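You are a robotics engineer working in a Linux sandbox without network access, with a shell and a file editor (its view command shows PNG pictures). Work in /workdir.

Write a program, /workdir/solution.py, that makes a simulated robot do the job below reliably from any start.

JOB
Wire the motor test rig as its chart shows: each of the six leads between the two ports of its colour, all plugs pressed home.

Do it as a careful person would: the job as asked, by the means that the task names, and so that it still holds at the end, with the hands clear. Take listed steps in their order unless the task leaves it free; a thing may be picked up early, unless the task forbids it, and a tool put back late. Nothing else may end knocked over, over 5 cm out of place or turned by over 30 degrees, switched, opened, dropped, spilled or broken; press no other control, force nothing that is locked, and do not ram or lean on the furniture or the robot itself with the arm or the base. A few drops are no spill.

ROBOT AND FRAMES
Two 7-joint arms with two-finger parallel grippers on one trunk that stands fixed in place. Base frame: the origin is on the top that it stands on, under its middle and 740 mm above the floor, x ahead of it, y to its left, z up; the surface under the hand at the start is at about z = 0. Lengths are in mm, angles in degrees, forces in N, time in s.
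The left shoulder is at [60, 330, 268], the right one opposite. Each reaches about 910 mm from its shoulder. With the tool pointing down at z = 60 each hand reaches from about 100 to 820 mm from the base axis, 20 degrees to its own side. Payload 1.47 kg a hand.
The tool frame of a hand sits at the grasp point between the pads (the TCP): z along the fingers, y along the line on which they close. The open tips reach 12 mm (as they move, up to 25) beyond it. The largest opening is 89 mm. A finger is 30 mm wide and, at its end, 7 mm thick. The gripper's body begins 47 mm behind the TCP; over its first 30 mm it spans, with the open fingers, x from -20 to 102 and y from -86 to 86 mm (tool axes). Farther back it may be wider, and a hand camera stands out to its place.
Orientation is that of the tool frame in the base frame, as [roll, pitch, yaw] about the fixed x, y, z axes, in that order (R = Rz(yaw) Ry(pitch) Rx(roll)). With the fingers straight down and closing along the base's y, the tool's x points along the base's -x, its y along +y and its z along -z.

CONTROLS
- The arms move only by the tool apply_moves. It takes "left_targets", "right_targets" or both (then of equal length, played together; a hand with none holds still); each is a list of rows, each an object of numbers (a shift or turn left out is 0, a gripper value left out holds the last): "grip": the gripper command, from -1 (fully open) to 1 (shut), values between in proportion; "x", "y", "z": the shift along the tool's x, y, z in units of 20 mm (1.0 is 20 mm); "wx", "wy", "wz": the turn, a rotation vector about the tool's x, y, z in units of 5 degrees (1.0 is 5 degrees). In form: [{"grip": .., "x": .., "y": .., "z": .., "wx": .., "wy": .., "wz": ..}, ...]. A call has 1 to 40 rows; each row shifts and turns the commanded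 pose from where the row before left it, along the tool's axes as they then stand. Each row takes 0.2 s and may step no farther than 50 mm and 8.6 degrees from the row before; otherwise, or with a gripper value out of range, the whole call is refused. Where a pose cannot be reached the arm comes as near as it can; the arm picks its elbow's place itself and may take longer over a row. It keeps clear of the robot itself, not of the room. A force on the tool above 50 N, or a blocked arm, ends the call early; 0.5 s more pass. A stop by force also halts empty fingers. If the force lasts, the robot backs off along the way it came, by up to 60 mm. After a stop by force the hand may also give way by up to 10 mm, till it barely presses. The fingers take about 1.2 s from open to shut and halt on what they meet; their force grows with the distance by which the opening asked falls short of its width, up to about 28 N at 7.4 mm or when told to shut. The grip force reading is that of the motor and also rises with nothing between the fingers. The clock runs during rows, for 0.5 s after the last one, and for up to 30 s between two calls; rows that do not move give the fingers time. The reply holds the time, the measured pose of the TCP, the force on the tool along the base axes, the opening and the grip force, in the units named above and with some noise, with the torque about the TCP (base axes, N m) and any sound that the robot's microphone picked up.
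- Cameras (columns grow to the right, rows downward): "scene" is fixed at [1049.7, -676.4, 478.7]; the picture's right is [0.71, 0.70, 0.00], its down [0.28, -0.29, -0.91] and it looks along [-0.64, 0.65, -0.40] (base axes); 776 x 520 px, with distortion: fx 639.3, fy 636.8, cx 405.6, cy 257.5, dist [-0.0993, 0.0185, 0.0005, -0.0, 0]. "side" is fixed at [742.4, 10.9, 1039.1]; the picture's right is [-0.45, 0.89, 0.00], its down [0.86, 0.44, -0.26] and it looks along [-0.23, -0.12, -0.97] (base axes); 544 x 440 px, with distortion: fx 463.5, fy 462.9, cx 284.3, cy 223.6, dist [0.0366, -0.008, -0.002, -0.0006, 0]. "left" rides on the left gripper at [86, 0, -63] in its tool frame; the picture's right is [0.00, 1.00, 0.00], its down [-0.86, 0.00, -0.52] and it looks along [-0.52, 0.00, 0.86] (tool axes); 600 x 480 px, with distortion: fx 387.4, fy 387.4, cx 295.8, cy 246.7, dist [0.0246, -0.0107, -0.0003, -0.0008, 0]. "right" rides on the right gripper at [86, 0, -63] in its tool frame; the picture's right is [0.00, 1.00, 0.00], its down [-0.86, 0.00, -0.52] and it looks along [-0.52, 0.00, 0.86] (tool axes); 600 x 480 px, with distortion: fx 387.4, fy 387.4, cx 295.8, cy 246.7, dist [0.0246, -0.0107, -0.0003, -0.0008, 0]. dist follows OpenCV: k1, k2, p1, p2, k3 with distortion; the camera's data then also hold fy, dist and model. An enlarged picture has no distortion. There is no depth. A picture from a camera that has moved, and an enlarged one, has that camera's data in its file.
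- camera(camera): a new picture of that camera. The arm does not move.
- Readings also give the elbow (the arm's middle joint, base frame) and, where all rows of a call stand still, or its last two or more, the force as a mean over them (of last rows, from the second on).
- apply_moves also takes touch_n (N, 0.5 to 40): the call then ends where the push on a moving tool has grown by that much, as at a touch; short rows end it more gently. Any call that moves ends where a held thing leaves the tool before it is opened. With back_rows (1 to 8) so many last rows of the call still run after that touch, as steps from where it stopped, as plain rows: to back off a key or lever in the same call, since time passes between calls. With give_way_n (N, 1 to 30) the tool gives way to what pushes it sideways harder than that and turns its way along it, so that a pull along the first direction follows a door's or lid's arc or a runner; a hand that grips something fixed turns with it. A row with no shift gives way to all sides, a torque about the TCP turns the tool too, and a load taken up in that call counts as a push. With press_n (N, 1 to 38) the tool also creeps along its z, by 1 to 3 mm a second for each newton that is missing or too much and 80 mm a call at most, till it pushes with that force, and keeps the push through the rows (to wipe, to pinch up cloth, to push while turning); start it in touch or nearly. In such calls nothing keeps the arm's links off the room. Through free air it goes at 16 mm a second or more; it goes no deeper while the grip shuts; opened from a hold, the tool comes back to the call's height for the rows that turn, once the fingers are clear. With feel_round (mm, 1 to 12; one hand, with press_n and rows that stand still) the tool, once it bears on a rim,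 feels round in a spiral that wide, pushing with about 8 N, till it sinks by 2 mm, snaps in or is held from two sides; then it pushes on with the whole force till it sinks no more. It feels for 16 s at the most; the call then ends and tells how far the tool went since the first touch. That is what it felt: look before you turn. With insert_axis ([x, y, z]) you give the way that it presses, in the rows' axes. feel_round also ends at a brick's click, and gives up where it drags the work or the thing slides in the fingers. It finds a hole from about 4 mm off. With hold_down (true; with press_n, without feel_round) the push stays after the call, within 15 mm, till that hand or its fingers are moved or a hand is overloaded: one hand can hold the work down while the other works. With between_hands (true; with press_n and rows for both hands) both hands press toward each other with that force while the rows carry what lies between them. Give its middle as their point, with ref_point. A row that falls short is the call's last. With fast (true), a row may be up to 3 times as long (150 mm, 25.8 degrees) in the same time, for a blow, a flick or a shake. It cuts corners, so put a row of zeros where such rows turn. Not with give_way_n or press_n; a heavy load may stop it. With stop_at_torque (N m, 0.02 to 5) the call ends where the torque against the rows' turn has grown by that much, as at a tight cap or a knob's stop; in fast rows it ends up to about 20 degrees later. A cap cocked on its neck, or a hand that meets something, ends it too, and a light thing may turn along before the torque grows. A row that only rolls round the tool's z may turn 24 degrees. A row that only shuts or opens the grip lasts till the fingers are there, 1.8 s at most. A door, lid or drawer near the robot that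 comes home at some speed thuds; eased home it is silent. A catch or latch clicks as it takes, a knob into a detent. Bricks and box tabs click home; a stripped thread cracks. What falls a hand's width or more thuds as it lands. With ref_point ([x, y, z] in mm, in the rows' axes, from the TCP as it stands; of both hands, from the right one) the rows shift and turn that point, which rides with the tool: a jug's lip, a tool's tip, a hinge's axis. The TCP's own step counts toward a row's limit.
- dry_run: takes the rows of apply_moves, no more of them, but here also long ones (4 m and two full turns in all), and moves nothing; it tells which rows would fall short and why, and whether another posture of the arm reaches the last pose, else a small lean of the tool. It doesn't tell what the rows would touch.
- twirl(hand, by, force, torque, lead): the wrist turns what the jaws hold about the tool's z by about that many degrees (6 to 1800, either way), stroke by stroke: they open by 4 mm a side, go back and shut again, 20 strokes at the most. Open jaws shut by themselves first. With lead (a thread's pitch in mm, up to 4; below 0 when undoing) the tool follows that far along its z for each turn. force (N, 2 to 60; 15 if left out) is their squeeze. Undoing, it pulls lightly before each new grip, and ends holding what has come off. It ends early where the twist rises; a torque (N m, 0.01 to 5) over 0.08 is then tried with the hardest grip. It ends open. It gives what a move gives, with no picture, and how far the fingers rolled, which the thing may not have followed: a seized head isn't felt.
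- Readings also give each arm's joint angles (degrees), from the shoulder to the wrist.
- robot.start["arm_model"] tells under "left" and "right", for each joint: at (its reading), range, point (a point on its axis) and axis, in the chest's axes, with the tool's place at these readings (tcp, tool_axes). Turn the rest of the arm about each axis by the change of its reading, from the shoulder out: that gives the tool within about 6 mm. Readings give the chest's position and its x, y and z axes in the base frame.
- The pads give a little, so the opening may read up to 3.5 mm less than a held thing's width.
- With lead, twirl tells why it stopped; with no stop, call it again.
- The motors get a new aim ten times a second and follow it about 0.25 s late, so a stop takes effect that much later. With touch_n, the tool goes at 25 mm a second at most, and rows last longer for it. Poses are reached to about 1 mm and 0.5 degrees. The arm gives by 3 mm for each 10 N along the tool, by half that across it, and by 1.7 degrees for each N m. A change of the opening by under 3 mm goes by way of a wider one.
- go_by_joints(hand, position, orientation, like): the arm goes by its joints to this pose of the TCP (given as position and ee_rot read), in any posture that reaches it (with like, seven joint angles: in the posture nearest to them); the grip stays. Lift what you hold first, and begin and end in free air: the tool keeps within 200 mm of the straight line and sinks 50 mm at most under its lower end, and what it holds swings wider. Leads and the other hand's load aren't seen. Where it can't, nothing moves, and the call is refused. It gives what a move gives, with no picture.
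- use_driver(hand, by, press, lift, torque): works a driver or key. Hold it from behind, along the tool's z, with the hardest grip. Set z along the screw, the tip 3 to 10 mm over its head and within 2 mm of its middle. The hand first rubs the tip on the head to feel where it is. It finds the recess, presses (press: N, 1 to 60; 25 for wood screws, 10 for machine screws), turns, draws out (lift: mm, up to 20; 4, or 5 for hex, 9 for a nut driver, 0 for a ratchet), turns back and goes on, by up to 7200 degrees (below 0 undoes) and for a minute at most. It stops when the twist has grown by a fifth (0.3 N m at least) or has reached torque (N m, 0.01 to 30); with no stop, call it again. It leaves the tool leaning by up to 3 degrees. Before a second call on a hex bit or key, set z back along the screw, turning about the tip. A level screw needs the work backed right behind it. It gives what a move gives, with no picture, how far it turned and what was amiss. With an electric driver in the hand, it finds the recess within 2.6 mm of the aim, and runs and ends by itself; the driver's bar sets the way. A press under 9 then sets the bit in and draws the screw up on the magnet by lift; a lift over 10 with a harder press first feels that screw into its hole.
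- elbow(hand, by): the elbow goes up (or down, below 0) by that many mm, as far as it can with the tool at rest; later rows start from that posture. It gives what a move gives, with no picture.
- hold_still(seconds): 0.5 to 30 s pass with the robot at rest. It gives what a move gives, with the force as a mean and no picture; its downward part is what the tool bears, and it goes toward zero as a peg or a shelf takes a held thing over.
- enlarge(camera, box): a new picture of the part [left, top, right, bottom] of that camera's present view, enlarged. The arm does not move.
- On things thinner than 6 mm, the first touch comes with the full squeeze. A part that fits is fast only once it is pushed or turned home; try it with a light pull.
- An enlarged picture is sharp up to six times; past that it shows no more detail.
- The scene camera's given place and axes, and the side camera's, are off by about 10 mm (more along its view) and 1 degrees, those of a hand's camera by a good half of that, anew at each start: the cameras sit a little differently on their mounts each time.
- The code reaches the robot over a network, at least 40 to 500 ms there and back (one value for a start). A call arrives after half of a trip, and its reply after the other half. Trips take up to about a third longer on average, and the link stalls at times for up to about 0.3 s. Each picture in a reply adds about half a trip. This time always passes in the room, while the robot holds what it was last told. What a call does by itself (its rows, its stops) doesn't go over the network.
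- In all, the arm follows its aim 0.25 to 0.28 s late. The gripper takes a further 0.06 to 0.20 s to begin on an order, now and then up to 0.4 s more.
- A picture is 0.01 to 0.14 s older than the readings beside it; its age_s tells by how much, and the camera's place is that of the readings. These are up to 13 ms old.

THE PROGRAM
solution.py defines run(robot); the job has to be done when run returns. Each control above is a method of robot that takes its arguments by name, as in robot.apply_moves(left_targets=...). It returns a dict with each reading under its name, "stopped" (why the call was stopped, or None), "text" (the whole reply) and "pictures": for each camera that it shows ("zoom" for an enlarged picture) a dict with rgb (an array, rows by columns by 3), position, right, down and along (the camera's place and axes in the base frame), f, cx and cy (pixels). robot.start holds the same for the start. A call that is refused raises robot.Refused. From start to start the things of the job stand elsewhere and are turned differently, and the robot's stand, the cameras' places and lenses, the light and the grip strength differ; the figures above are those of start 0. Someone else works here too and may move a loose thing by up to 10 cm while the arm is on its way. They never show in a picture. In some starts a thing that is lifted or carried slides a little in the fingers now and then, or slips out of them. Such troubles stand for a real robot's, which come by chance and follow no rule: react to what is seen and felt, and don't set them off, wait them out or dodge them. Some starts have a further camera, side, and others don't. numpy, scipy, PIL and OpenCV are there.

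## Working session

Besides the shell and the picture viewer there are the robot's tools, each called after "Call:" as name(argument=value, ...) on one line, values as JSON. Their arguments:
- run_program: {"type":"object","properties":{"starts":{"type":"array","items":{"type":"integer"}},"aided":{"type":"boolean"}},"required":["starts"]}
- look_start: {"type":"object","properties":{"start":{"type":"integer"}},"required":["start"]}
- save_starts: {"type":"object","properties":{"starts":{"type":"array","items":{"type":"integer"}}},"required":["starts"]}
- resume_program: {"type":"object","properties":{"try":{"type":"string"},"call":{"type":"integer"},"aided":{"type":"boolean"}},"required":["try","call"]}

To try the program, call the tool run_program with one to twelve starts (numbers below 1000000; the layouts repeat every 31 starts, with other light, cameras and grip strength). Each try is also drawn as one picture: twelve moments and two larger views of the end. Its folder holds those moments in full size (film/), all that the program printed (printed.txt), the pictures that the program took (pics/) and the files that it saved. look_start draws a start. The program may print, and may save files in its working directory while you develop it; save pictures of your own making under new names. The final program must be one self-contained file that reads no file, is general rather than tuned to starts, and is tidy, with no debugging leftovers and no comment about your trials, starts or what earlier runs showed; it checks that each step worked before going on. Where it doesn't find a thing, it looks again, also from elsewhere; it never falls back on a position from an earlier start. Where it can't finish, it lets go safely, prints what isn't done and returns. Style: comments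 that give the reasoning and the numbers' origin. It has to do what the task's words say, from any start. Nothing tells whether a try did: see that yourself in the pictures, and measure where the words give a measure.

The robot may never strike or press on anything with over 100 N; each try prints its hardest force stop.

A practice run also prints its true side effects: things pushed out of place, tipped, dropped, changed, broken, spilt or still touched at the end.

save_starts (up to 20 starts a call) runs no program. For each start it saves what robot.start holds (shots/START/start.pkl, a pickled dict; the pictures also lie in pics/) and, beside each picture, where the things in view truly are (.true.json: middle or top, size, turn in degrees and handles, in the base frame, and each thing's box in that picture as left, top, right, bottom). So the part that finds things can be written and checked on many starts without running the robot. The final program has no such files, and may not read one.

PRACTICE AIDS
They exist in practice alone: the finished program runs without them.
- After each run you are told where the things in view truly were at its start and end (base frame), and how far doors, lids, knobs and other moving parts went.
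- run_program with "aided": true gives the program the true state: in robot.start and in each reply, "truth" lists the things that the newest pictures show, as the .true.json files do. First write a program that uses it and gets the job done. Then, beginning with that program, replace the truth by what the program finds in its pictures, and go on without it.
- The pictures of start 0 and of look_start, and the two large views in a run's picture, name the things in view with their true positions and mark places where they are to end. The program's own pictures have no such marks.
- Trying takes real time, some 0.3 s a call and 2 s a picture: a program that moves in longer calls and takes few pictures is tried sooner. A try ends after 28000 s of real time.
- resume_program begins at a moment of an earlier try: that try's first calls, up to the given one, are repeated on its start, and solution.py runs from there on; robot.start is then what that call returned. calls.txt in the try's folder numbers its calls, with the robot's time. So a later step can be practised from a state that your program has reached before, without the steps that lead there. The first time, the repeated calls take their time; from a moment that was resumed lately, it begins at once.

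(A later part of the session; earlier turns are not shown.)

```bash
cd /workdir && cat src/70_job.py
```

```text
# ------------------------------------------------------------------ the job

# The corners of the rig's board (10 mm thick) and its middle along y, from the same pictures as the sockets.
BOARD = np.array([[-38, -256], [97, 188]])
RIG_MIDDLE = -32
# Where an arm stands; with its hand upright within 215 mm of there, its elbow would reach the wall.
SHOULDER = (60, 330)
# So many setbacks on one lead, and it is left till the others are done.
MAX_SETBACKS = 10
# Fingers that are shut further than this hold no plug's body (9.5 mm or more).
THINNEST = 8.0

# A plug held for plugging, in the tool's frame: upright when the hand leans by
# LEAN, with its face 3.5 mm lower than the lowest corner of the fingers.
GRIP_PIN = np.array([math.sin(math.radians(LEAN)), 0, math.cos(math.radians(LEAN))])
GRIP_FACE = np.array([8, 0, FINGER_TIP]) + GRIP_PIN * ((FINGER_HALF - 8) * GRIP_PIN[0] + 3.5)

# How a hand holds a plug: for plugging (then plug is its pose in the tool's
# frame), or as it was picked up, with the pin to the camera (way 1) or from it (-1).
Hold = namedtuple("Hold", "plug way", defaults=[None, 1])
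Find = namedtuple("Find", "hand plug view")

# Where a free plug is taken.  place is in the rig's frame, with y from the rig's middle
# towards the holder's side: just past the board, and high enough for the taker's camera
# to clear what stands below it.  The cable is stiff, so the holder stands off from the
# plug by offset (towards its camera, across, up); it leans where it has to reach far.
# The taker looks from two azimuths, and its wrist can come from anywhere within sides.
Hang = namedtuple("Hang", "place offset lean views sides")
HANG_FROM_LEVEL = Hang((-8, 250, 160), (88, 0, 205), 0, (98, 68), (60, 95))
HANG_FROM_UPRIGHT = Hang((25, -235, 104), (60, 28, 156), 15, (22, 55), (15, 120))


def carrying(face, axes):
    """The tool's pose that has a plug's face at that point, in the plugging grip."""
    return face - axes @ GRIP_FACE, axes


def lean_of(axes):
    return math.degrees(math.asin(-axes[2, 0]))


class Job:
    """The steps of wiring a lead; each checks its result and raises Setback if it is amiss."""

    def __init__(self, hands, rig):
        self.hands = hands
        self.rig = rig
        self.held = dict.fromkeys(HANDS)
        self.home = set()
        self.checked = set()
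        self.misses = []
        self.setbacks = 0
        self.tint = {}

    def at(self, x, y, z):
        return rig_to_base(self.rig, [x, y, z])

    def on_rig(self, point):
        return (point - self.at(0, 0, 0)) @ turn(UP * self.rig[2])

    def socket(self, colour, hand):
        return self.at(*SOCKETS[colour][hand])

    def seated(self, colour):
        return [hand for hand in HANDS if (colour, hand) in self.home]

    def holders(self):
        """The hands that still hold their plug."""
        for hand in HANDS:
            if self.held[hand] and self.hands.width(hand) < THINNEST:
                self.held[hand] = None
        return [hand for hand in HANDS if self.held[hand]]

    def still_holding(self, *hands):
        if not set(hands) <= set(self.holders()):
            raise Setback("a plug slipped out of the fingers")

    def close_on(self, hand, shape):
        """Shut the fingers; True if what they met is as thick as the plug's body."""
        return shape.thickness - 1.5 < self.hands.grip(hand, 0) < shape.width + 2

    def let_go(self, hand, opening):
        self.held[hand] = None
        self.hands.grip(hand, opening)

    # ---- finding a lead and picking it up

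    def lookout(self, hand, y=None, azimuth=0):
        """A pose that looks down on the bench, 16 degrees off the vertical to avoid glare."""
        y = RIG_MIDDLE + 300 * SIDE[hand] if y is None else y
        return self.hands.viewpoint(hand, self.at(0, y, 6), 350, attitude(azimuth, -15))

    def learn_tint(self, hand):
        """Most of what a hand sees from its lookout is bare bench."""
        view = self.hands.raw_look(hand)
        self.tint[hand] = np.median(view.sample(level_grid(self.at(-20, RIG_MIDDLE + 290 * SIDE[hand], 0),
                                                           130, 70, 4)), axis=(0, 1))

    def spot(self, hand, colour, centre, half, heights):
        """The colour's plugs round a place on the bench, each confirmed in an enlarged picture."""
        whole = self.hands.look(hand, centre, half)
        guesses, bench = scan_bench(whole, centre, half, colour, heights, self.tint[hand])
        finds = []
        for guess in guesses:
            if guess.score < max(0.2, 0.75 * guesses[0].score):
                break
            if any(np.linalg.norm(np.cross(body_middle(guess) - body_middle(find.plug), whole.axes[2])) < 15
                   for find in finds if find.plug.score > 0.8):
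                continue
            view = self.hands.look(hand, body_middle(guess), 32)
            plug = fit_lying(view, SHAPES[colour], guess)
            if plug.score > 0.58 and looks_like(view, plug, bench, colour) and self.within_reach(hand, plug.face):
                finds.append(Find(hand, plug, view))
        return finds

    def search(self, colour):
        """Yields what is found, view by view: beside the rig, further back, on it and further out."""
        # After a setback the cameras look from another side.
        azimuth = (0, 25, -25)[self.setbacks % 3]
        self.hands.go({hand: self.lookout(hand, azimuth=azimuth) for hand in HANDS}, dict.fromkeys(HANDS, 89))
        for hand in set(HANDS) - set(self.tint):
            self.learn_tint(hand)
        # The side nearer to the lead's sockets is the likelier one.
        order = sorted(HANDS, key=lambda hand: -SIDE[hand] * (SOCKETS[colour]["right"][1] - RIG_MIDDLE))
        for x, half in ((30, 140), (-160, 120)):
            for hand in order:
                yield self.spot(hand, colour, self.at(x, RIG_MIDDLE + 300 * SIDE[hand], 6), half, [6])
        for y in (-170, 110, -25, -500, 450):
            hand = "left" if y > 0 else "right"
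            self.hands.go({hand: self.lookout(hand, y, azimuth), OTHER[hand]: self.lookout(OTHER[hand])})
            yield self.spot(hand, colour, self.at(10, y, 6), 140, [6, 16, 42, 60])

    @staticmethod
    def picking_attitude(plug):
        """Fingers astride the plug, with the camera over its pin (way 1) unless that points to the rear."""
        way = 1 if abs(bearing(plug.axes[:, 2])) < 105 else -1
        return attitude(bearing(way * plug.axes[:, 2])), way

    @staticmethod
    def within_reach(hand, point):
        return math.hypot(point[0] - SHOULDER[0], point[1] - SHOULDER[1] * SIDE[hand]) > 215

    def near_chart(self, plug):
        """Whether a hand over this plug may touch the chart, which is 400 mm wide and leans back behind the rig."""
        body = [[x, y, 0] for x in (-45, 102) for y in (-70, 0, 70)] @ self.picking_attitude(plug)[0].T
        corners = self.on_rig(body_middle(plug) + body)
        return bool(np.any((corners[:, 0] < -90) & (np.abs(corners[:, 1] - RIG_MIDDLE) < 210)))

    def over_board(self, points):
        spots = self.on_rig(points)[..., :2]
        return bool(np.any(np.all((spots > BOARD[0] - 1) & (spots < BOARD[1] + 1), axis=-1)))

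    def fingers_on_board(self, middle, azimuth, opening):
        """Whether a finger (7 mm thick) would land on the board if the hand came down there."""
        corners = [[x, side * (opening / 2 + 7), 0] for x in (-FINGER_HALF, 0, FINGER_HALF) for side in (1, -1)]
        return self.over_board(middle + corners @ turn(UP * azimuth).T)

    def misses_at(self, point):
        return sum(np.linalg.norm((point - miss)[:2]) < 20 for miss in self.misses)

    def pick(self, colour):
        def trouble(find):
            plug = find.plug
            return self.misses_at(body_middle(plug)) + 3.5 * self.near_chart(plug) + 2 * (plug.score < 0.66)

        finds = []
        for more in self.search(colour):
            finds += more
            if any(trouble(find) < 3 and find.plug.score >= 0.66 for find in finds):
                break
        if not finds:
            raise Setback("the lead was not found")
        # Of two plugs alike, the one to the front is further from the chart.
        find = min(finds, key=lambda find: trouble(find) - find.plug.score - find.plug.face[0] / 1000)
        misses = self.misses_at(body_middle(find.plug))
        self.misses.append(body_middle(find.plug))
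        plug = self.look_down_on(colour, find)
        # A plug that lies against the board, or has twice been missed, is first pulled into the open.
        cramped = self.fingers_on_board(body_middle(plug), bearing(plug.axes[:, 2]), SHAPES[colour].width + 7)
        if cramped == (misses % 3 == 2) or not self.tug(colour, find.hand, plug):
            # After a miss, the grip goes further back or forward: something lies beside the plug.
            self.lift(colour, find.hand, plug, back=(-1, 8, -8, 4)[misses % 4])

    def feel_to(self, hand, position, axes, opening, force=3):
        """A slow move near things that ends at a touch."""
        if self.hands.move({hand: (position, axes)}, {hand: opening}, touch_n=force):
            raise Setback("the way down to the lead is barred")

    def look_down_on(self, colour, find):
        """Bring the hand over a plug, high enough to clear the motor, and fit it in both pictures."""
        hands, hand, middle = self.hands, find.hand, body_middle(find.plug)
        axes, wary = self.picking_attitude(find.plug)[0], self.near_chart(find.plug)
        hands.go({hand: (np.r_[middle[:2], 290 if wary else 190], axes), OTHER[hand]: self.lookout(OTHER[hand])},
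                 {hand: 60})
        self.feel_to(hand, np.r_[middle[:2], 95 + max(middle[2], 6)], axes, 60, 1.5 if wary else 3)
        plug = fit_height([find.view, hands.look(hand, middle, 40)], SHAPES[colour], find.plug)
        if plug.score < 0.54:
            raise Setback("the plug is not where it seemed to be")
        return plug

    def tug(self, colour, hand, plug):
        """Pull a plug 35 mm aside by its cable; False if that can't be got at either.

        The hand leans by 20 degrees, away from the chart, so only the fingers'
        front corners come down on the cable; its camera then has to keep off the rig.
        """
        hands = self.hands
        view = hands.look(hand, plug.face - 65 * plug.axes[:, 2], 55)
        cable = trace_cable(view, SHAPES[colour], plug, bench_colour(view.rgb, self.tint[hand]), colour)
        options = []
        for number, spot in list(enumerate(cable))[4:-2]:
            along = wrap(bearing(cable[number - 2] - cable[number + 2]), 180)
            for skew in (0, 20, -20):
                ahead = heading(along + skew)
                if self.within_reach(hand, spot + 60 * ahead) and not self.over_board(spot + 110 * ahead) and not (
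                        self.fingers_on_board(spot - 8 * ahead, along + skew, 17)):
                    options.append((abs(skew) / 20 + number / 15 + 2 * self.misses_at(spot), number, along + skew))
        if not options:
            return False
        _, number, azimuth = min(options)
        spot, axes = cable[number], attitude(azimuth, 20)
        self.misses.append(spot)
        self.setbacks += 1
        position = np.r_[spot[:2], 0] + 4 * heading(azimuth) - axes @ [FINGER_HALF, 0, FINGER_TIP]
        self.feel_to(hand, position + UP * 80, axes, 14)
        self.feel_to(hand, position + UP * 30, axes, 14)
        hands.settle(hand, position + UP * 30, 0.8)
        hands.probe(hand, -UP * 36, 3)
        hands.shift(hand, UP * 0.8)
        if 1.5 < hands.grip(hand, 0) < 9:
            # Away from the board; a lead that is already far out goes in, away from the bench's other things.
            outward = self.on_rig(spot)[1] - RIG_MIDDLE
            hands.shift(hand, UP * 10)
            hands.probe(hand, np.array([10, 35 * np.sign(outward) * np.sign(300 - abs(outward)), 0]), 5)
            hands.probe(hand, -UP * 8, 3)
        hands.grip(hand, 14)
        hands.shift(hand, UP * 150)
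        return True

    def lift(self, colour, hand, plug, back):
        """Take a lying plug from above, that far behind its body's middle, and raise it till the lead hangs."""
        hands, shape = self.hands, SHAPES[colour]
        (axes, way), pin = self.picking_attitude(plug), heading(bearing(plug.axes[:, 2]))
        middle = body_middle(plug) - back * pin
        self.feel_to(hand, middle + UP * 50, axes, shape.width + 7)
        hands.settle(hand, middle + UP * 50, 0.8)
        self.straddle(hand, max(middle[2] - shape.thickness / 2, 0))
        if not self.close_on(hand, shape):
            hands.grip(hand, shape.width + 7)
            raise Setback("the fingers did not close on the plug")
        self.held[hand] = Hold(way=way)
        self.misses.pop()
        # Rising back along the cable peels the lead off the bench instead of dragging it.
        top = hands.aim[hand][0] - 60 * pin
        top[0], top[2] = max(top[0], min(middle[0], self.rig[0])), 320
        hands.shift(hand, UP * 15)
        hands.go({hand: (top, axes)}, step=30)

    def straddle(self, hand, floor):
        """Lower the finger tips on both sides of a plug that lies at the height of floor."""
        hands = self.hands
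        for slides_left in (2, 1, 0):
            if not hands.probe(hand, UP * (floor - 5 + FINGER_TIP - hands.aim[hand][0][2]), 3):
                return
            # Tips that stand on a single cable (5 mm) still reach the plug's flanks.
            if hands.pose(hand)[0][2] - FINGER_TIP < floor + 5.5 or not slides_left:
                break
            # One finger stands on another plug or on crossed leads; under some 8 N the torque tells which.
            # That finger then pushes the plug out by its own width and the gap, and steps down beside it.
            hands.shift(hand, -UP * 2.5)
            hands.wait(0.5)
            axes = hands.pose(hand)[1]
            force, torque = hands.force(hand) @ axes, np.array(hands.reading[hand + "_ft_torque"]) @ axes
            side = -math.copysign(1, 1000 * torque[0] + FINGER_TIP * force[1])
            hands.shift(hand, UP * 3.7)
            hands.probe(hand, -13 * side * axes[:, 1], 4)
        hands.shift(hand, UP * 0.8)

    # ---- taking the hanging plug

    def present(self, colour, holder, hang, spin):
        """Hang the lead in front of the other hand; gives its free plug's pose from two views."""
        hands, shape, taker = self.hands, SHAPES[colour], OTHER[holder]
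        place = self.at(hang.place[0], RIG_MIDDLE + hang.place[1] * SIDE[holder], hang.place[2])
        away = 70 * SIDE[holder] + spin
        position = place + turn(UP * away) @ (hang.offset * np.array([1, SIDE[holder], 1]))
        first, second = (azimuth * SIDE[taker] for azimuth in hang.views)
        # The lead comes in a little more than a plug's length too low, and is then raised:
        # against any background, the plug's edges are the ones that are new.
< truncated lines 292-353 >
...hape):
            hands.grip(taker, 44)
            hands.shift(taker, 60 * heading(azimuth))
            raise Setback("the hanging plug was missed")
        self.hold_upright(taker, shape)

    def hold_upright(self, hand, shape):
        """Note the plugging grip; the opening tells whether a flat plug is held by its faces."""
        across = np.array([0.0, 1.0, 0.0])
        if shape is FLAT and self.hands.width(hand) < (FLAT.width + FLAT.thickness) / 2:
            across = np.cross(across, GRIP_PIN)
        self.held[hand] = Hold(Plug(GRIP_FACE, np.stack([across, np.cross(GRIP_PIN, across), GRIP_PIN], axis=1)))

    def drop_end(self, hand):
        """Let one end go, so that it hangs from the other hand and can be taken anew."""
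        self.let_go(hand, 30)
        apart = self.hands.aim[hand][0] - self.hands.aim[OTHER[hand]][0]
        self.hands.shift(hand, UP * 35 + 30 * heading(bearing(apart)))

    # ---- plugging

    def held_plug(self, hand):
        (position, axes), plug = self.hands.pose(hand), self.held[hand].plug
        return Plug(position + axes @ plug.face, axes @ plug.axes)

    def measure(self, colour, hand):
        """The held plug's pose as both cameras see it, as it may have slid or turned between the pads."""
        shape, (position, axes), guess = SHAPES[colour], self.hands.pose(hand), self.held_plug(hand)
        views = [self.hands.look(camera, guess.face, 28) for camera in HANDS]
        slides = [np.zeros(3)] + [9 * axes @ heading(angle)[[0, 2, 1]] for angle in range(0, 360, 60)]
        plug = guess._replace(score=0.0)
        for slide, pitch in [(slide, pitch) for pitch in (0, 13, -13, 28, -28) for slide in slides]:
            turned = turn(axes[:, 1] * pitch) @ guess.axes
            fit = refine(views, shape, Plug(body_middle(guess) + slide + 10 * turned[:, 2], turned),
                         (2.5, 0.7, 2.5), (2, 5, 2), axes)
            plug = max(plug, fit, key=lambda plug: plug.score)
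            if plug.score > 0.6:
                break
        if plug.score > 0.4:
            self.held[hand] = Hold(Plug(axes.T @ (plug.face - position), axes.T @ plug.axes))
        return plug

    def plugging_attitude(self, colour, hand, across=(0, 1, 0)):
        """across is the plug's width in the tool's frame; a flat socket's slot runs along the rig's y.

        At 62 degrees the fingers fit between the plugs of a row and the hand leans away from the cable.
        """
        if SHAPES[colour] is BANANA:
            return attitude(62 * SIDE[hand], LEAN)
        return attitude(self.rig[2] + (0 if abs(across[1]) > 0.7 else 90 * SIDE[hand]), LEAN)

    def hover(self, colour, hand):
        """Bring the held plug over its socket, with the other hand's camera (and plug) beside it."""
        other, socket = OTHER[hand], self.socket(colour, hand)
        axes = self.plugging_attitude(colour, hand, self.held[hand].plug.axes[:, 0])
        above, watching = socket + UP * 31, attitude(45 * SIDE[other], LEAN)
        holders = self.holders()
        beside = socket + ([12, 110 * SIDE[other], 60] if other in holders else [35, 135 * SIDE[other], 105])
        if other in holders:
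            # Both plugs first go to where they are clear of the standing leads, which arch 100 mm over the sockets.
            over = np.array([25, 0, 100])
            self.hands.go({hand: carrying(above + over, axes), other: carrying(beside + over, watching)}, step=30)
            self.still_holding(*holders)
        self.hands.go({hand: carrying(above, axes), other: carrying(beside, watching)}, step=30)
        self.still_holding(*holders)

    def plug_in(self, colour, hand):
        """Square the held plug up over its socket and press it home."""
        hands, shape, socket = self.hands, SHAPES[colour], self.socket(colour, hand)
        self.hover(colour, hand)
        plug = self.measure(colour, hand)
        square = turn_onto(plug.axes[:, 2], -UP)
        if shape is FLAT:
            square = turn(UP * wrap(self.rig[2] + 90 - bearing(square @ plug.axes[:, 0]), 180)) @ square
        axes = square @ hands.pose(hand)[1]
        # Leaning 5 degrees more than usual brings the camera close to the motor; the socket forgives 7 more.
        excess = max(lean_of(axes) - LEAN - 5, 0)
        axes = turn(-excess * heading(bearing(axes[:, 0]) + 90)) @ axes
        held = self.held[hand].plug
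        tip = axes @ (held.face + shape.pin * held.axes[:, 2])
        fingers = FINGER_TIP * axes[2, 2] - FINGER_HALF * abs(axes[2, 0])
        # 10 mm off the pads' middle, a plug would roll out under the press; and the pin needs room to go in.
        slid = np.linalg.norm(held.face - GRIP_FACE) > 10 or fingers - tip[2] < 6
        if plug.score <= 0.4 or slid or excess > 7 or lean_of(axes) < 5:
            self.drop_end(hand)
            raise Setback("the plug does not sit right in the fingers")
        hands.go({hand: (socket + UP * 3 - tip, axes)}, step=10)
        hands.settle(hand, socket + UP * 3 - tip, 0.5)
        self.still_holding(hand)
        start = len(hands.sounds)
        self.enter(colour, hand)
        if not self.press_home(colour, hand, start):
            raise Setback("the plug did not snap home")
        self.leave(colour, hand)

    def height_over_home(self, colour, hand):
        return self.held_plug(hand).face[2] - self.socket(colour, hand)[2]

    def enter(self, colour, hand):
        """Put the tip, now 3 mm over the socket, into it.  A tip on the rim stays put and meets some 10 N."""
        hands, pin = self.hands, SHAPES[colour].pin
        hands.move({hand: (hands.aim[hand][0] - UP * 7.5, hands.aim[hand][1])}, step=3)
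        if self.height_over_home(colour, hand) > pin - 1.7:
            down = [float(v) for v in hands.aim[hand][1].T @ -UP]
            hands.send({hand: [{}] * 10}, press_n=10, feel_round=3, insert_axis=down)
            hands.aim[hand] = hands.pose(hand)
            if self.height_over_home(colour, hand) > pin - 2:
                raise Setback("the plug did not find its socket")

    def press_home(self, colour, hand, start):
        """Press a plug that has entered till it snaps in; True if that was heard since the sound number start.

        The catch, 4 mm short of home, takes up to 15 N.  The arm gives by 0.43 mm
        for each N, so an aim 8 mm past home presses with 28 N there and 19 N at home.
        """
        hands = self.hands
        for regrips_left in (2, 1, 0):
            depth = self.height_over_home(colour, hand) + 8 + hands.aim[hand][0][2] - hands.pose(hand)[0][2]
            hands.probe(hand, -UP * depth, 25, step=3)
            hands.wait(0.5)
            if hands.heard("snap", start) or not regrips_left:
                break
            # It binds, has slid up the fingers, or the fingers have landed: a new grip frees all three.
            self.relax(hand)
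            hands.grip(hand, hands.width(hand) + 5.5)
            self.grip_standing(colour, hand, 4)
        self.relax(hand)
        return hands.heard("snap", start)

    def relax(self, hand):
        """Take the push off, or the fingers would spring down as they open."""
        self.hands.move({hand: (self.hands.pose(hand)[0], self.hands.aim[hand][1])})

    def grip_standing(self, colour, hand, height):
        """Close the open fingers on a plug that stands in its socket, that high above home."""
        hands, shape = self.hands, SHAPES[colour]
        across = self.held[hand].plug.axes[:, 0] if self.held[hand] else (0, 1, 0)
        goal = carrying(self.socket(colour, hand) + UP * height, self.plugging_attitude(colour, hand, across))
        self.held[hand] = None
        if hands.move({hand: goal}, step=5, touch_n=6):
            raise Setback("the way to the standing plug is barred")
        hands.settle(hand, goal[0], 0.6)
        if not self.close_on(hand, shape):
            if hands.width(hand) < THINNEST:
                self.home.discard((colour, hand))
            hands.grip(hand, shape.width + 6)
            raise Setback("the standing plug was missed")
        self.hold_upright(hand, shape)

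    def leave(self, colour, hand):
        """Let go of a seated plug, opening only as far as its neighbours allow, and back away."""
        self.home.add((colour, hand))
        self.let_go(hand, self.hands.width(hand) + 5.5)
        self.hands.shift(hand, -45 * self.hands.aim[hand][1][:, 2])
        self.hands.shift(hand, np.array([0, 40 * SIDE[hand], 90]))

    def reach_standing(self, colour, hand, height):
        axes = self.plugging_attitude(colour, hand)
        position = carrying(self.socket(colour, hand) + UP * height - 45 * axes[:, 2], axes)[0]
        self.hands.go({hand: (position + [0, 40 * SIDE[hand], 100], axes), OTHER[hand]: self.lookout(OTHER[hand])},
                      {hand: SHAPES[colour].width + 8})
        self.hands.go({hand: (position, axes)})
        self.grip_standing(colour, hand, height)

    def unplug(self, colour, hand):
        """With the free end lost, the seated one is the sure handle: pull it and let the lead hang again."""
        self.reach_standing(colour, hand, 0)
        self.hands.shift(hand, UP * 25, step=4)
        if hand not in self.holders():
            raise Setback("the seated plug did not come out")
        self.home.discard((colour, hand))
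        self.hands.shift(hand, UP * 240, step=25)

    # ---- the final check

    def inspect(self):
        """The plugs that were put in but aren't seen to be home, from any of three sides."""
        hands, doubts = self.hands, sorted(self.home)
        for azimuth, lean in ((60, 15), (15, 20), (85, 22)):
            # From 275 mm the finger tips clear the leads' arches by some 30 mm.
            hands.go({hand: hands.viewpoint(hand, self.at(25, RIG_MIDDLE + 75 * SIDE[hand], 45), 275,
                                            attitude(azimuth * SIDE[hand], lean)) for hand in HANDS},
                     dict.fromkeys(HANDS, 89))
            doubts = [end for end in doubts if not self.seen_home(*end)]
            if not doubts:
                break
        return doubts

    def seen_home(self, colour, hand):
        socket = self.socket(colour, hand)
        cameras = sorted(HANDS, key=lambda camera: np.linalg.norm(self.hands.pose(camera)[0] - socket))
        return any(stands_home(self.hands.look(camera, socket + UP * 15, 30), SHAPES[colour], socket, self.rig[2])
                   for camera in cameras if self.hands.camera_now(camera).shows(socket + UP * 15, 30))

    def press_again(self, colour, hand):
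        """Grip a doubtful plug and press it; one that isn't there no longer counts as put in."""
        self.reach_standing(colour, hand, 4)
        self.press_home(colour, hand, len(self.hands.sounds))
        self.leave(colour, hand)

    # ---- the order of the steps

    def next_step(self, colour):
        holders, seated = self.holders(), self.seated(colour)
        if seated and holders:
            self.plug_in(colour, holders[0])
        elif seated:
            self.unplug(colour, seated[0])
        elif not holders:
            self.pick(colour)
        elif len(holders) == 1:
            self.hand_over(colour, holders[0])
        elif all(self.held[hand].plug for hand in HANDS):
            # The controller's end goes first, while there is most room round it.
            self.plug_in(colour, min(HANDS, key=lambda hand: abs(SOCKETS[colour][hand][1] - RIG_MIDDLE)))
        else:
            self.drop_end(next(hand for hand in HANDS if not self.held[hand].plug))

    def back_off(self, colour):
        """After a setback: up and clear, but never so far that the lead goes taut."""
        hands = self.hands
        hands.wait(1)
        holders = self.holders()
        tethered = len(holders) == 2 or self.seated(colour)
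        for hand in sorted(HANDS, key=lambda hand: hand in holders):
            position, axes = hands.aim[hand] = hands.pose(hand)
            if hand not in holders and hands.width(hand) < 16:
                hands.grip(hand, 18)
            height = 220 if hand not in holders else 100 if tethered else 250
            if position[2] < height:
                hands.move({hand: (np.r_[position[:2], height], axes)}, step=25)

    def put_down(self, colour):
        """Give up a lead: lower what is held till it has next to no way to fall, and let go."""
        if len(self.holders()) == 2:
            self.let_go("left", 30)
        for hand in self.holders():
            if not self.seated(colour):
                self.hands.move({OTHER[hand]: self.lookout(OTHER[hand])})
                self.hands.move({hand: (self.at(-30, RIG_MIDDLE + 290 * SIDE[hand], 330), attitude(0))}, step=30)
                self.hands.move({hand: (self.at(60, RIG_MIDDLE + 290 * SIDE[hand], 55), attitude(0))}, touch_n=3)
            self.let_go(hand, 30)
        self.back_off(colour)

    def attempt(self, colour, step, *arguments):
        """Take a step on a lead; after a setback, say why and back off."""
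        try:
            step(colour, *arguments)
        except self.hands.troubles as reason:
            print(f"{colour} lead: {reason}")
            self.setbacks += 1
            self.back_off(colour)

    def wire(self, colour):
        self.setbacks, self.misses = 0, []
        while len(self.seated(colour)) < 2:
            if self.setbacks >= MAX_SETBACKS:
                return self.put_down(colour)
            self.attempt(colour, self.next_step)

    def wire_all(self):
        """Wire, look, and mend what is amiss, in up to three rounds."""
        for rounds_left in (2, 1, 0):
            for colour in SOCKETS:
                self.wire(colour)
            self.checked = self.home - set(self.inspect())
            if len(self.checked) == len(SOCKET_POINTS) or not rounds_left:
                break
            for colour, hand in sorted(self.home - self.checked):
                self.attempt(colour, self.press_again, hand)
                self.put_down(colour)

    def report(self):
        for colour in SOCKETS:
            for hand in HANDS:
                if (colour, hand) not in self.home:
                    print(f"Not done: the {colour} lead's {hand} plug is not in its socket.")
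                elif (colour, hand) not in self.checked:
                    print(f"Not sure: the {colour} lead's {hand} plug was pressed in, but not seen to be home.")
        if len(self.home & self.checked) == len(SOCKET_POINTS):
            print("Done: all twelve plugs snapped in and were seen to be home.")


def run(robot):
    hands, job = Hands(robot), None
    for _ in range(3):
        try:
            job = job or Job(hands, survey(hands))
            job.wire_all()
            break
        except hands.troubles as reason:
            print(f"Setback: {reason}")
    if job is None:
        print("Not done: the rig could not be surveyed, so no lead is wired.")
        return
    hands.move({hand: job.lookout(hand) for hand in HANDS})
    job.report()
```

```bash
cd /workdir && sed -n 284,360p src/70_job.py; cat src/50_hands.py src/60_survey.py
```

```text
        """Hang the lead in front of the other hand; gives its free plug's pose from two views."""
        hands, shape, taker = self.hands, SHAPES[colour], OTHER[holder]
        place = self.at(hang.place[0], RIG_MIDDLE + hang.place[1] * SIDE[holder], hang.place[2])
        away = 70 * SIDE[holder] + spin
        position = place + turn(UP * away) @ (hang.offset * np.array([1, SIDE[holder], 1]))
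        first, second = (azimuth * SIDE[taker] for azimuth in hang.views)
        # The lead comes in a little more than a plug's length too low, and is then raised:
        # against any background, the plug's edges are the ones that are new.
        rise = UP * 24
        hands.go({holder: (position - rise, attitude(wrap(away + 90 * (self.held[holder].way - 1)), hang.lean)),
                  taker: carrying(place + 130 * heading(first) + UP * 60, attitude(first, LEAN))},
                 {taker: 89}, step=30)
        hands.go({taker: carrying(place + 80 * heading(first), attitude(first, LEAN))})
        before = hands.look(taker, place + UP * 8, 80)
        hands.shift(holder, rise, step=10)
        hands.wait(0.5 + min(self.setbacks, 2))
        self.still_holding(holder)
        views = [hands.look(taker, place + UP * 8, 80)]
        seen = [plug for plug in scan_air(views[0], place + UP * 8, 62, shape, before=before)
                if hue_fits(views[0], plug, self.tint[taker], colour)]
        for guess in seen[:2]:
            # The plug's size in the picture tells its distance no better than the plan does, so the two are averaged.
            sight = unit(body_middle(guess) - views[0].place)
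            guess = guess._replace(face=guess.face - 0.5 * ((guess.face - place) @ sight) * sight)
            hands.go({taker: carrying(guess.face + 70 * heading(second), attitude(second, LEAN))})
            views[1:] = [hands.look(taker, body_middle(guess), 48)]
            seconds = scan_air(views[1], body_middle(guess), 40, shape, eye=views[0].place)
            plug = fit_hanging(views, shape, guess, seconds)
            if plug.score > 0.58:
                return plug
        raise Setback("the hanging plug was not seen")

    def choose_side(self, colour, holder):
        """Present the free plug so that it can be taken well; gives it with the taker's azimuth."""
        hang, side = HANG_FROM_UPRIGHT if self.held[holder].plug else HANG_FROM_LEVEL, SIDE[OTHER[holder]]
        low, high = sorted(side * np.array(hang.sides))
        # After a setback the lead is turned a little, for another background and another reach.
        spin = (0, 15, -15)[self.setbacks % 3]
        if SHAPES[colour] is BANANA:
            plug = self.present(colour, holder, hang, spin)
            # A plug that hangs askew is met from the side on which it neither nears nor flees the hand.
            return plug, min(np.arange(low, high + 1), key=lambda azimuth: (
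                abs(plug.axes[:, 2] @ heading(azimuth)) + abs(azimuth - side * hang.views[1]) / 230))
        # A flat plug is met square, by its narrow sides.  The cable bends about the plug's
        # width, so that is across the holder, and the holder has to face the taker.
        spin += 0 if self.held[holder].plug else 40 * SIDE[holder]
        for _ in range(3):
            plug = self.present(colour, holder, hang, spin)
            square = bearing(turn_onto(plug.axes[:, 2], -UP) @ plug.axes[:, 0]) + 90
            twist = wrap(square - (low + high) / 2, 180)
            if abs(twist) < (high - low) / 2 or self.held[holder].plug:
                break
            spin = wrap(spin - twist, 180)
        # Where the holder can't turn it so, the plug's wide faces have to do.
        return plug, (low + high) / 2 + (twist if abs(twist) < (high - low) / 2 else wrap(twist, 90))

    def hand_over(self, colour, holder):
        """Let the lead hang beside the rig and take its free plug in the plugging grip."""
        hands, shape, taker = self.hands, SHAPES[colour], OTHER[holder]
        plug, azimuth = self.choose_side(colour, holder)
        # The fingers square up what tilt is left between them, so the hand follows only half of that.
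        across = heading(azimuth + 90)
        pin = unit(plug.axes[:, 2] - 0.5 * (plug.axes[:, 2] @ across) * across)
        # Where the pin points at the hand, the cable bows towards the palm: the hand then keeps 8 degrees of its lean.
        lean = LEAN + np.clip(math.degrees(pin @ heading(azimuth)), 0, 8)
        face, axes = body_middle(plug) + 10 * pin, turn_onto(-UP, pin) @ attitude(azimuth, lean)
        hands.go({taker: carrying(face + 55 * heading(azimuth), axes)}, {taker: 44})
        hands.go({taker: carrying(face, axes)}, step=20)
        hands.settle(taker, carrying(face, axes)[0], 0.8)
        if not self.close_on(taker, shape):
            hands.grip(taker, 44)
            hands.shift(taker, 60 * heading(azimuth))
            raise Setback("the hanging plug was missed")
        self.hold_upright(taker, shape)

    def hold_upright(self, hand, shape):
        """Note the plugging grip; the opening tells whether a flat plug is held by its faces."""

# ---------------------------------------------------------------- the hands

class Setback(Exception):
    """A step did not work out; the caller takes stock and tries again."""


def swing_between(start, end):
    """The turn about the vertical between two attitudes, by way of the front.

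    The wrist's end stop lies with the camera towards the shoulder.
    """
    swing = bearing(end[:, 0]) - bearing(start[:, 0])
    return wrap(swing) if abs(wrap(swing)) < 20 else swing


class Hands:
    """Moves, grips and pictures in base-frame terms."""

    def __init__(self, robot):
        self.robot = robot
        self.reading = robot.start
        # A picture that shows nothing of what is sought can also leave a fit with no points to go on.
        self.troubles = (Setback, robot.Refused, ValueError, IndexError, ZeroDivisionError, cv2.error)
        self.aim = {hand: self.pose(hand) for hand in HANDS}
        self.errors = {hand: np.zeros(7) for hand in HANDS}
        self.sounds = []
        # One view of each camera with the tool's pose then: it tells where the camera rides.
        self.first = {hand: (self.raw_look(hand), self.pose(hand)) for hand in HANDS}

    def pose(self, hand):
        angles = self.reading[hand + "_ee_rot"]
        return (np.array(self.reading[hand + "_position"], float),
                Rotation.from_euler("xyz", angles, degrees=True).as_matrix())

    def width(self, hand):
        return self.reading[hand + "_gripper_width"]

    def force(self, hand):
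        return np.array(self.reading[hand + "_force"], float)

    def heard(self, sound, since):
        return any(sound in sounds for sounds in self.sounds[since:])

    def send(self, rows, **options):
        """One call of apply_moves; gives why it was stopped, or None."""
        self.reading = self.robot.apply_moves(**{h + "_targets": r for h, r in rows.items()}, **options)
        self.sounds.append(str(self.reading.get("heard", "")))
        return self.reading["stopped"]

    def rows_to(self, hand, goal, shares):
        """Rows along the straight line to goal, with the turn about the vertical kept apart."""
        (p0, r0), (p1, r1) = self.aim[hand], goal
        swing = swing_between(r0, r1)
        rest = turn_of(r0.T @ turn(-UP * swing) @ r1)
        rows, p, r = [], p0, r0
        for share in shares:
            p_next, r_next = p0 + share * (p1 - p0), turn(UP * swing * share) @ r0 @ turn(rest * share)
            values = np.r_[r.T @ (p_next - p) / 20, turn_of(r.T @ r_next) / 5]
            rows.append(dict(zip(("x", "y", "z", "wx", "wy", "wz"), map(float, values))))
            p, r = p_next, r_next
        return rows

    def move(self, goals, openings=None, step=45.0, **options):
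        """Move hands to (position, axes) together; gives why it was stopped, or None.

        The speed rises and falls as a sine, so that a hanging lead swings
        little; step is the longest row.  Rows may turn 8.6 degrees at most.
        """
        count = 1
        for hand, (position, axes) in goals.items():
            p0, r0 = self.aim[hand]
            swing = swing_between(r0, axes)
            angle = abs(swing) + np.linalg.norm(turn_of(r0.T @ turn(-UP * swing) @ axes))
            count = max(count, math.ceil(math.pi / 2 * max(np.linalg.norm(position - p0) / step, angle / 8.4)))
        shares = (1 - np.cos(np.pi * np.arange(1, count + 1) / count)) / 2
        rows = {hand: self.rows_to(hand, goal, shares) for hand, goal in goals.items()}
        for hand, opening in (openings or {}).items():
            rows[hand][0]["grip"] = self.grip_value(opening)
        stopped = None
        for first in range(0, count, 40):
            stopped = stopped or self.send({h: r[first:first + 40] for h, r in rows.items()}, **options)
        for hand, goal in goals.items():
            # After a stop, or short of a pose, the robot goes on from where it got to.
            self.aim[hand] = self.pose(hand) if stopped or not self.is_at(hand, goal) else goal
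        return stopped

    def unwind(self, hand, position, axes):
        """Go to a pose in the plain posture: elbow up, wrist in the middle of its range.

        An arm may start with its wrist wound either way, and a turn against
        the stop would make it swing its elbow down to the chart.
        """
        angles = Rotation.from_matrix(axes).as_euler("xyz", degrees=True)
        self.reading = self.robot.go_by_joints(hand=hand, position=[float(v) for v in position],
                                               orientation=[float(v) for v in angles],
                                               like=[20, -10, 0, 105, 0, 85, 30])
        self.aim[hand] = self.pose(hand)

    def is_at(self, hand, goal):
        position, axes = self.pose(hand)
        return np.linalg.norm(position - goal[0]) < 6 and np.linalg.norm(turn_of(axes.T @ goal[1])) < 3

    def go(self, goals, openings=None, step=45.0):
        """A move through free air that has to arrive; an arm that had to shift its elbow gets a second go."""
        for _ in range(2):
            stopped = self.move(goals, openings, step)
            if stopped:
                raise Setback(stopped)
            if all(self.is_at(hand, goal) for hand, goal in goals.items()):
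                return
        raise Setback("a pose was out of reach")

    def probe(self, hand, by, force, step=5.0):
        """A shift that ends where it meets that force; True if it did."""
        position, axes = self.aim[hand]
        return bool(self.move({hand: (position + by, axes)}, step=step, touch_n=force))

    def shift(self, hand, by, step=45.0):
        self.go({hand: (self.aim[hand][0] + by, self.aim[hand][1])}, step=step)

    def settle(self, hand, position, tolerance):
        """The joints have about 1 mm of play; trim the aim by what the readings show."""
        for _ in range(3):
            error = position - self.pose(hand)[0]
            if np.linalg.norm(error) < tolerance:
                break
            self.shift(hand, 0.8 * error)

    @staticmethod
    def grip_value(opening):
        return float(np.clip(1 - opening / 44.5, -1, 1))

    def grip(self, hand, opening):
        self.send({hand: [{"grip": self.grip_value(opening)}]})
        return self.width(hand)

    def wait(self, seconds):
        self.reading = self.robot.hold_still(seconds=seconds)
        self.sounds.append(str(self.reading.get("heard", "")))

    def raw_look(self, hand):
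        return View(self.robot.camera(camera=hand)["pictures"][hand])

    def fingers(self):
        """The corners of all four fingers, each tip's first."""
        boxes = []
        for hand in HANDS:
            (p, r), gap = self.pose(hand), self.width(hand) / 2
            for side in (1, -1):
                corners = [[x, side * y, z] for z in (FINGER_TIP, -30)
                           for x in (-FINGER_HALF, FINGER_HALF) for y in (gap, gap + 8)]
                boxes.append(p + corners @ r.T)
        return boxes

    def camera_now(self, hand):
        """The hand's camera where it stands now (with an old picture), for aiming."""
        view, (p0, r0) = self.first[hand]
        p, r = self.pose(hand)
        view = copy.copy(view)
        view.place, view.axes = p + r @ r0.T @ (view.place - p0), view.axes @ r0 @ r.T
        return view.corrected(self.errors[hand])

    def look(self, hand, point, half):
        """An enlarged picture that reaches half mm up and down from point."""
        camera = self.camera_now(hand)
        size = np.array(camera.rgb.shape[1::-1], float)
        reach = np.minimum(half * camera.focal / max(camera.depth(point), 1) * [1.25, 1], size / 2)
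        middle = np.clip(camera.project(point), reach, size - reach)
        box = [int(v) for v in np.r_[np.ceil(middle - reach), middle + reach]]
        view = View(self.robot.enlarge(camera=hand, box=box)["pictures"]["zoom"]).corrected(self.errors[hand])
        view.covers = self.fingers()
        return view

    def viewpoint(self, hand, target, distance, axes):
        """The tool's pose that puts target in the middle of the picture at that distance."""
        view, (p0, r0) = self.first[hand]
        return target - axes @ r0.T @ (view.place - p0 + distance * view.axes[2]), axes



# --------------------------------------------------------------- the survey

def find_rig(hands):
    """The rig's rough pose; a true match scores 9 of 12 or more, clutter under 4."""
    for hand in HANDS:
        points, score = match_rig(hands.first[hand][0], (460, 0), (130, 150), np.arange(-12, 13, 2))
        if score > 7:
            return rig_from_sockets(points)
    for hand, place in (("left", (460, 60, 0)), ("right", (460, -60, 0)), ("left", (560, 150, 0))):
        hands.go({OTHER[hand]: (np.array([450, -330 * SIDE[hand], 380]), attitude(0))})
        hands.go({hand: hands.viewpoint(hand, np.array(place), 440, attitude(10 * SIDE[hand]))})
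        points, score = match_rig(hands.raw_look(hand), place[:2], (180, 200), np.arange(-30, 31, 2))
        if score > 6:
            return rig_from_sockets(points)
    raise Setback("the rig was not found")


def survey(hands):
    """The rig's exact pose; calibrates both hand cameras on its sockets on the way.

    Two far views a quarter turn apart tell a camera's errors from the rig's
    place; a near, leaning one makes them hold where the plugs are handled.
    """
    # 400 mm is well over the chart (250 mm), even though a joint move may sink by 50.
    hands.go({hand: (np.r_[hands.aim[hand][0][:2], 400], hands.aim[hand][1]) for hand in HANDS},
             dict.fromkeys(HANDS, 60))
    for hand in HANDS:
        hands.unwind(hand, [450, 190 * SIDE[hand], 380], attitude(10 * SIDE[hand]))
    rig = find_rig(hands)
    middle = rig_to_base(rig, SOCKET_POINTS.mean(axis=0))
    sightings = []
    for stations in ([(105, 250, 10, 0), (50, 240, 100, 5)], [(60, 170, 55, LEAN)], [(80, 210, 30, 15)]):
        for offset, distance, azimuth, lean in stations:
            hands.go({hand: hands.viewpoint(hand, middle + [0, offset * SIDE[hand], 0], distance,
                                            attitude(azimuth * SIDE[hand], lean)) for hand in HANDS})
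            for hand in HANDS:
                raw = hands.raw_look(hand)
                view = raw.corrected(hands.errors[hand])
                guesses, _ = match_rig(view, middle, (25, 25), rig[2] + np.array([-2, 0, 2]))
                seen = sight_sockets(view, guesses)
                if len(seen) >= 4:
                    sightings.append((hand, raw, seen))
        if sightings:
            rig, hands.errors, misfit = solve_rig(sightings, rig)
            if min(sum(hand == who for who, _, _ in sightings) for hand in HANDS) >= 3 and misfit < 0.5:
                return rig
    raise Setback("the cameras could not be calibrated on the rig")
```

```bash
cd /workdir && cat src/00_head.py src/10_rig.py
```

```text
"""Wire the motor test rig: six leads, twelve plugs, each pressed home.

The plugs lie flat but go in upright, and the sockets stand too close for a
hand lying on its side.  A lifted lead, though, lets its free plug hang pin
down.  So one hand lifts the lead, the other takes the hanging plug in a grip
fit for plugging, the first lets go and takes the other end the same way, and
then each hand presses its plug home on its own side of the rig.

Lengths are in mm, angles in degrees, all in the base frame unless noted.
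"""
import copy
import math
from collections import namedtuple

import cv2
import numpy as np
from scipy.optimize import least_squares
from scipy.spatial.transform import Rotation

HANDS = ("left", "right")
SIDE = {"left": 1, "right": -1}
OTHER = {"left": "right", "right": "left"}
UP = np.array([0.0, 0.0, 1.0])

# The rig's build, triangulated from hand-camera pictures: each lead's socket
# for the left and for the right hand.  x runs to the rig's front and y to its
# left, from the controller's blue socket; z is the height over the bench.
# The order sweeps from the rear row to the front one: the hands lean to the
# front, so they always lean away from the leads that already stand.
SOCKETS = {
    "red": {"left": (2, -68, 33.5), "right": (15, -116, 36.5)},
    "blue": {"left": (-12, 78, 31.5), "right": (0, 0, 33.5)},
    "black": {"left": (34, -68, 33.5), "right": (45, -116, 36.5)},
    "yellow": {"left": (16, 78, 31.5), "right": (30, 0, 33.5)},
    "orange": {"left": (44, 78, 31.5), "right": (60, 0, 33.5)},
    "white": {"left": (74, 78, 31.5), "right": (62, -42, 33.5)},
}
SOCKET_POINTS = np.array([p for pair in SOCKETS.values() for p in pair.values()], float)

# The fingers: their tips end 25.3 mm past the TCP when nearly shut (found by
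# touching the bench), and they are 30 mm wide.
FINGER_TIP = 25.3
FINGER_HALF = 15.0
# The hand leans this far from an upright plug, towards its camera.  With less
# the cable would run into the palm, with more the camera would touch the rig.
LEAN = 28.0


# ---------------------------------------------------------------- geometry

def unit(v):
    v = np.asarray(v, float)
    return v / np.linalg.norm(v, axis=-1, keepdims=True)


def turn(vector):
    """Rotation matrix of a rotation vector in degrees."""
    return Rotation.from_rotvec(vector, degrees=True).as_matrix()


def turn_of(matrix):
    return Rotation.from_matrix(matrix).as_rotvec(degrees=True)


def turn_onto(a, b):
    """The smallest rotation that takes the direction a to the direction b."""
    axis = np.cross(a, b)
    size = np.linalg.norm(axis)
    return turn(axis / max(size, 1e-9) * math.degrees(math.atan2(size, a @ b)))


def heading(angle):
    return np.array([math.cos(math.radians(angle)), math.sin(math.radians(angle)), 0.0])


def bearing(v):
    return math.degrees(math.atan2(v[1], v[0]))


def wrap(angle, period=360.0):
    return (angle + period / 2) % period - period / 2


def attitude(azimuth, lean=0.0):
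    """Tool axes with the camera towards azimuth and the hand leaning that way."""
    s, c = math.sin(math.radians(lean)), math.cos(math.radians(lean))
    x = c * heading(azimuth) - s * UP
    z = -s * heading(azimuth) - c * UP
    return np.stack([x, np.cross(z, x), z], axis=1)


class View:
    """A picture with its camera: place, axes (rows: right, down, along) and lens."""

    def __init__(self, picture):
        self.rgb = picture["rgb"]
        self.place = np.array(picture["position"], float)
        self.axes = Rotation.from_matrix([picture[k] for k in ("right", "down", "along")]).as_matrix()
        self.focal = np.array([picture["f"], picture.get("fy", picture["f"])], float)
        self.centre = np.array([picture["cx"], picture["cy"]], float)
        self.dist = np.array(picture.get("dist", np.zeros(5)), float)
        self.covers = []

    def corrected(self, errors):
        """The view with its camera's errors put right: shift, turn (camera axes) and focal length in %."""
        view = copy.copy(self)
        view.place = self.place + errors[:3] @ self.axes
        view.axes = turn(errors[3:6]) @ self.axes
        view.focal = self.focal * (1 + errors[6] / 100)
        return view

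    def depth(self, points):
        return (np.asarray(points, float) - self.place) @ self.axes[2]

    def project(self, points):
        c = (np.asarray(points, float) - self.place) @ self.axes.T
        depth = np.maximum(c[..., 2], 1e-3)
        x, y = c[..., 0] / depth, c[..., 1] / depth
        k1, k2, p1, p2, k3 = self.dist
        # The lens model holds only within the picture; capped, it can't fold back into it.
        r = np.minimum(x * x + y * y, 1.5)
        gain = 1 + r * (k1 + r * (k2 + r * k3))
        bent = [x * gain + 2 * p1 * x * y + p2 * (r + 2 * x * x),
                y * gain + 2 * p2 * x * y + p1 * (r + 2 * y * y)]
        return np.stack(bent, axis=-1) * self.focal + self.centre

    def shows(self, points, margin=0):
        uv = self.project(points)
        return np.all((uv >= margin) & (uv <= np.array(self.rgb.shape[1::-1]) - 1 - margin), axis=-1)

    def sample(self, points):
        """The colours seen at a 2D array of points."""
        uv = self.project(points).astype(np.float32)
        return cv2.remap(self.rgb, uv[..., 0], uv[..., 1], cv2.INTER_LINEAR,
                         borderMode=cv2.BORDER_REPLICATE).astype(np.float32)


def level_grid(centre, half_x, half_y, step):
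    """Points of a level plane round centre; rows run along x, columns along y."""
    x, y = np.meshgrid(np.arange(-half_x, half_x + step / 2, step),
                       np.arange(-half_y, half_y + step / 2, step), indexing="ij")
    return np.stack([x, y, np.zeros_like(x)], axis=-1) + centre


def shifted(image, rows, columns):
    """The image read that many pixels further on, with zeros past its border."""
    move = np.float32([[1, 0, -columns], [0, 1, -rows]])
    return cv2.warpAffine(image, move, image.shape[1::-1])


def blur(image, sigma):
    return cv2.GaussianBlur(image, (0, 0), sigma)


# ------------------------------------------------------------------ the rig

def rig_to_base(rig, points):
    """rig is (x, y, yaw)."""
    return np.asarray(points, float) @ turn(UP * rig[2]).T + [rig[0], rig[1], 0.0]


def ring_map(top):
    """How much each pixel of a top view (1 mm each) is like the middle of a socket.

    A socket is a 15 mm ring round a 7 mm hole.  Glare can turn the hole white,
    so only its evenness all round and its contrast count, not its colour.
    """
    top = blur(top, 0.7)
    ways = [heading(a)[:2] for a in range(0, 360, 30)]
    ring = np.array([shifted(top, *(5.9 * w)) for w in ways])
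    outside = np.array([shifted(top, *(9.2 * w)) for w in ways])
    mean = ring.mean(axis=0)
    uneven = np.linalg.norm(ring - mean, axis=-1).mean(axis=0)
    hole = np.linalg.norm(top - mean, axis=-1)
    rim = np.median(np.linalg.norm(outside - ring, axis=-1), axis=0)
    contrast = np.sqrt(hole * (rim + 5))
    return np.clip(contrast / (uneven + 6) - 1, 0, 2).astype(np.float32) / 2


def match_rig(view, centre, reach, yaws):
    """Slide the pattern of sockets over the view; gives their places and how many matched.

    An uncalibrated camera is up to 10 mm off along its view, hence the scales.
    """
    middle = SOCKET_POINTS.mean(axis=0)
    grid = level_grid(np.array([centre[0], centre[1], middle[2]]), reach[0] + 70, reach[1] + 125, 1.0)
    rings = ring_map(view.sample(grid)) * view.shows(grid, 8)
    rings = blur(cv2.dilate(rings, np.ones((4, 4), np.uint8)), 1.0)
    best = (-1.0, None)
    for yaw in yaws:
        for scale in (0.96, 0.98, 1.0, 1.02, 1.04):
            offsets = scale * (SOCKET_POINTS - middle) @ turn(UP * yaw).T
            score = sum(shifted(rings, *np.round(o[:2])) for o in offsets)
            peak = np.unravel_index(np.argmax(score), score.shape)
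            if score[peak] > best[0]:
                best = (score[peak], grid[peak] + offsets)
    return best[1], best[0]


def ring_centre(view, guess):
    """The exact middle of a socket: the point round which its picture is most even."""
    step = 0.25
    offsets = level_grid(np.zeros(3), 11, 11, step)
    radius = np.maximum(np.linalg.norm(offsets, axis=-1), 1e-6)
    band = (radius / step).astype(int).ravel()
    used = (radius > 2) & (radius < 8.7)
    outward = (offsets[..., :2] / radius[..., None])[used]
    radii = (np.arange(band.max() + 1) + 0.5) * step
    centre = np.array(guess, float)
    for sigma in (1.2,) * 4 + (0.7,) * 3 + (0.35,) * 3:
        patch = blur(view.sample(offsets + centre), sigma / step)
        slopes, misfits = [], []
        for channel in np.moveaxis(patch, -1, 0):
            profile = np.bincount(band, channel.ravel()) / np.maximum(np.bincount(band), 1)
            slopes.append(-np.interp(radius[used], radii, np.gradient(profile, step))[:, None] * outward)
            misfits.append(channel[used] - np.interp(radius[used], radii, profile))
        slopes, misfits = np.vstack(slopes), np.concatenate(misfits)
        centre[:2] += np.clip(np.linalg.lstsq(slopes, misfits, rcond=None)[0], -1, 1)
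    # A true ring leaves little unexplained; the flat socket's slot leaves a bit more.
    if misfits.std() > 0.7 * (patch[used] - patch[used].mean(axis=0)).std():
        return None
    return centre


def sight_sockets(view, guesses):
    """(socket number, pixel) for each socket that is clearly seen near its guess."""
    sightings = []
    for number, guess in enumerate(guesses):
        if view.shows(guess, 20):
            centre = ring_centre(view, guess)
            if centre is not None and np.linalg.norm(centre - guess) < 4:
                sightings.append((number, view.project(centre)))
    return sightings


def solve_rig(sightings, rig):
    """The rig's pose and both cameras' errors from (hand, raw view, sightings).

    Gives them with the median misfit in pixels.  The weak priors are the
    stated mount errors (some 6 mm and 0.6 degrees) and 1.5 % for the lens.
    """
    def misfit(v):
        errors = dict(zip(HANDS, v[3:].reshape(2, 7)))
        parts = []
        for hand, view, seen in sightings:
            points = rig_to_base(v[:3], SOCKET_POINTS[[number for number, _ in seen]])
            parts.append((view.corrected(errors[hand]).project(points) - [uv for _, uv in seen]).ravel())
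        return np.concatenate(parts + [0.3 * (v[3:].reshape(2, 7) / [6, 6, 6, 0.6, 0.6, 0.6, 1.5]).ravel()])

    start = least_squares(misfit, np.r_[rig, np.zeros(14)], loss="soft_l1").x
    v = least_squares(misfit, start, loss="cauchy", f_scale=0.5).x
    return v[:3], dict(zip(HANDS, v[3:].reshape(2, 7))), np.median(np.abs(misfit(v)[:-14]))


def rig_from_sockets(points):
    """The rig's rough pose from the places of all its sockets."""
    ends = (SOCKET_POINTS[2] - SOCKET_POINTS[1], points[2] - points[1])
    yaw = wrap(bearing(ends[1]) - bearing(ends[0]))
    origin = points.mean(axis=0) - turn(UP * yaw) @ SOCKET_POINTS.mean(axis=0)
    return np.array([origin[0], origin[1], yaw])
```

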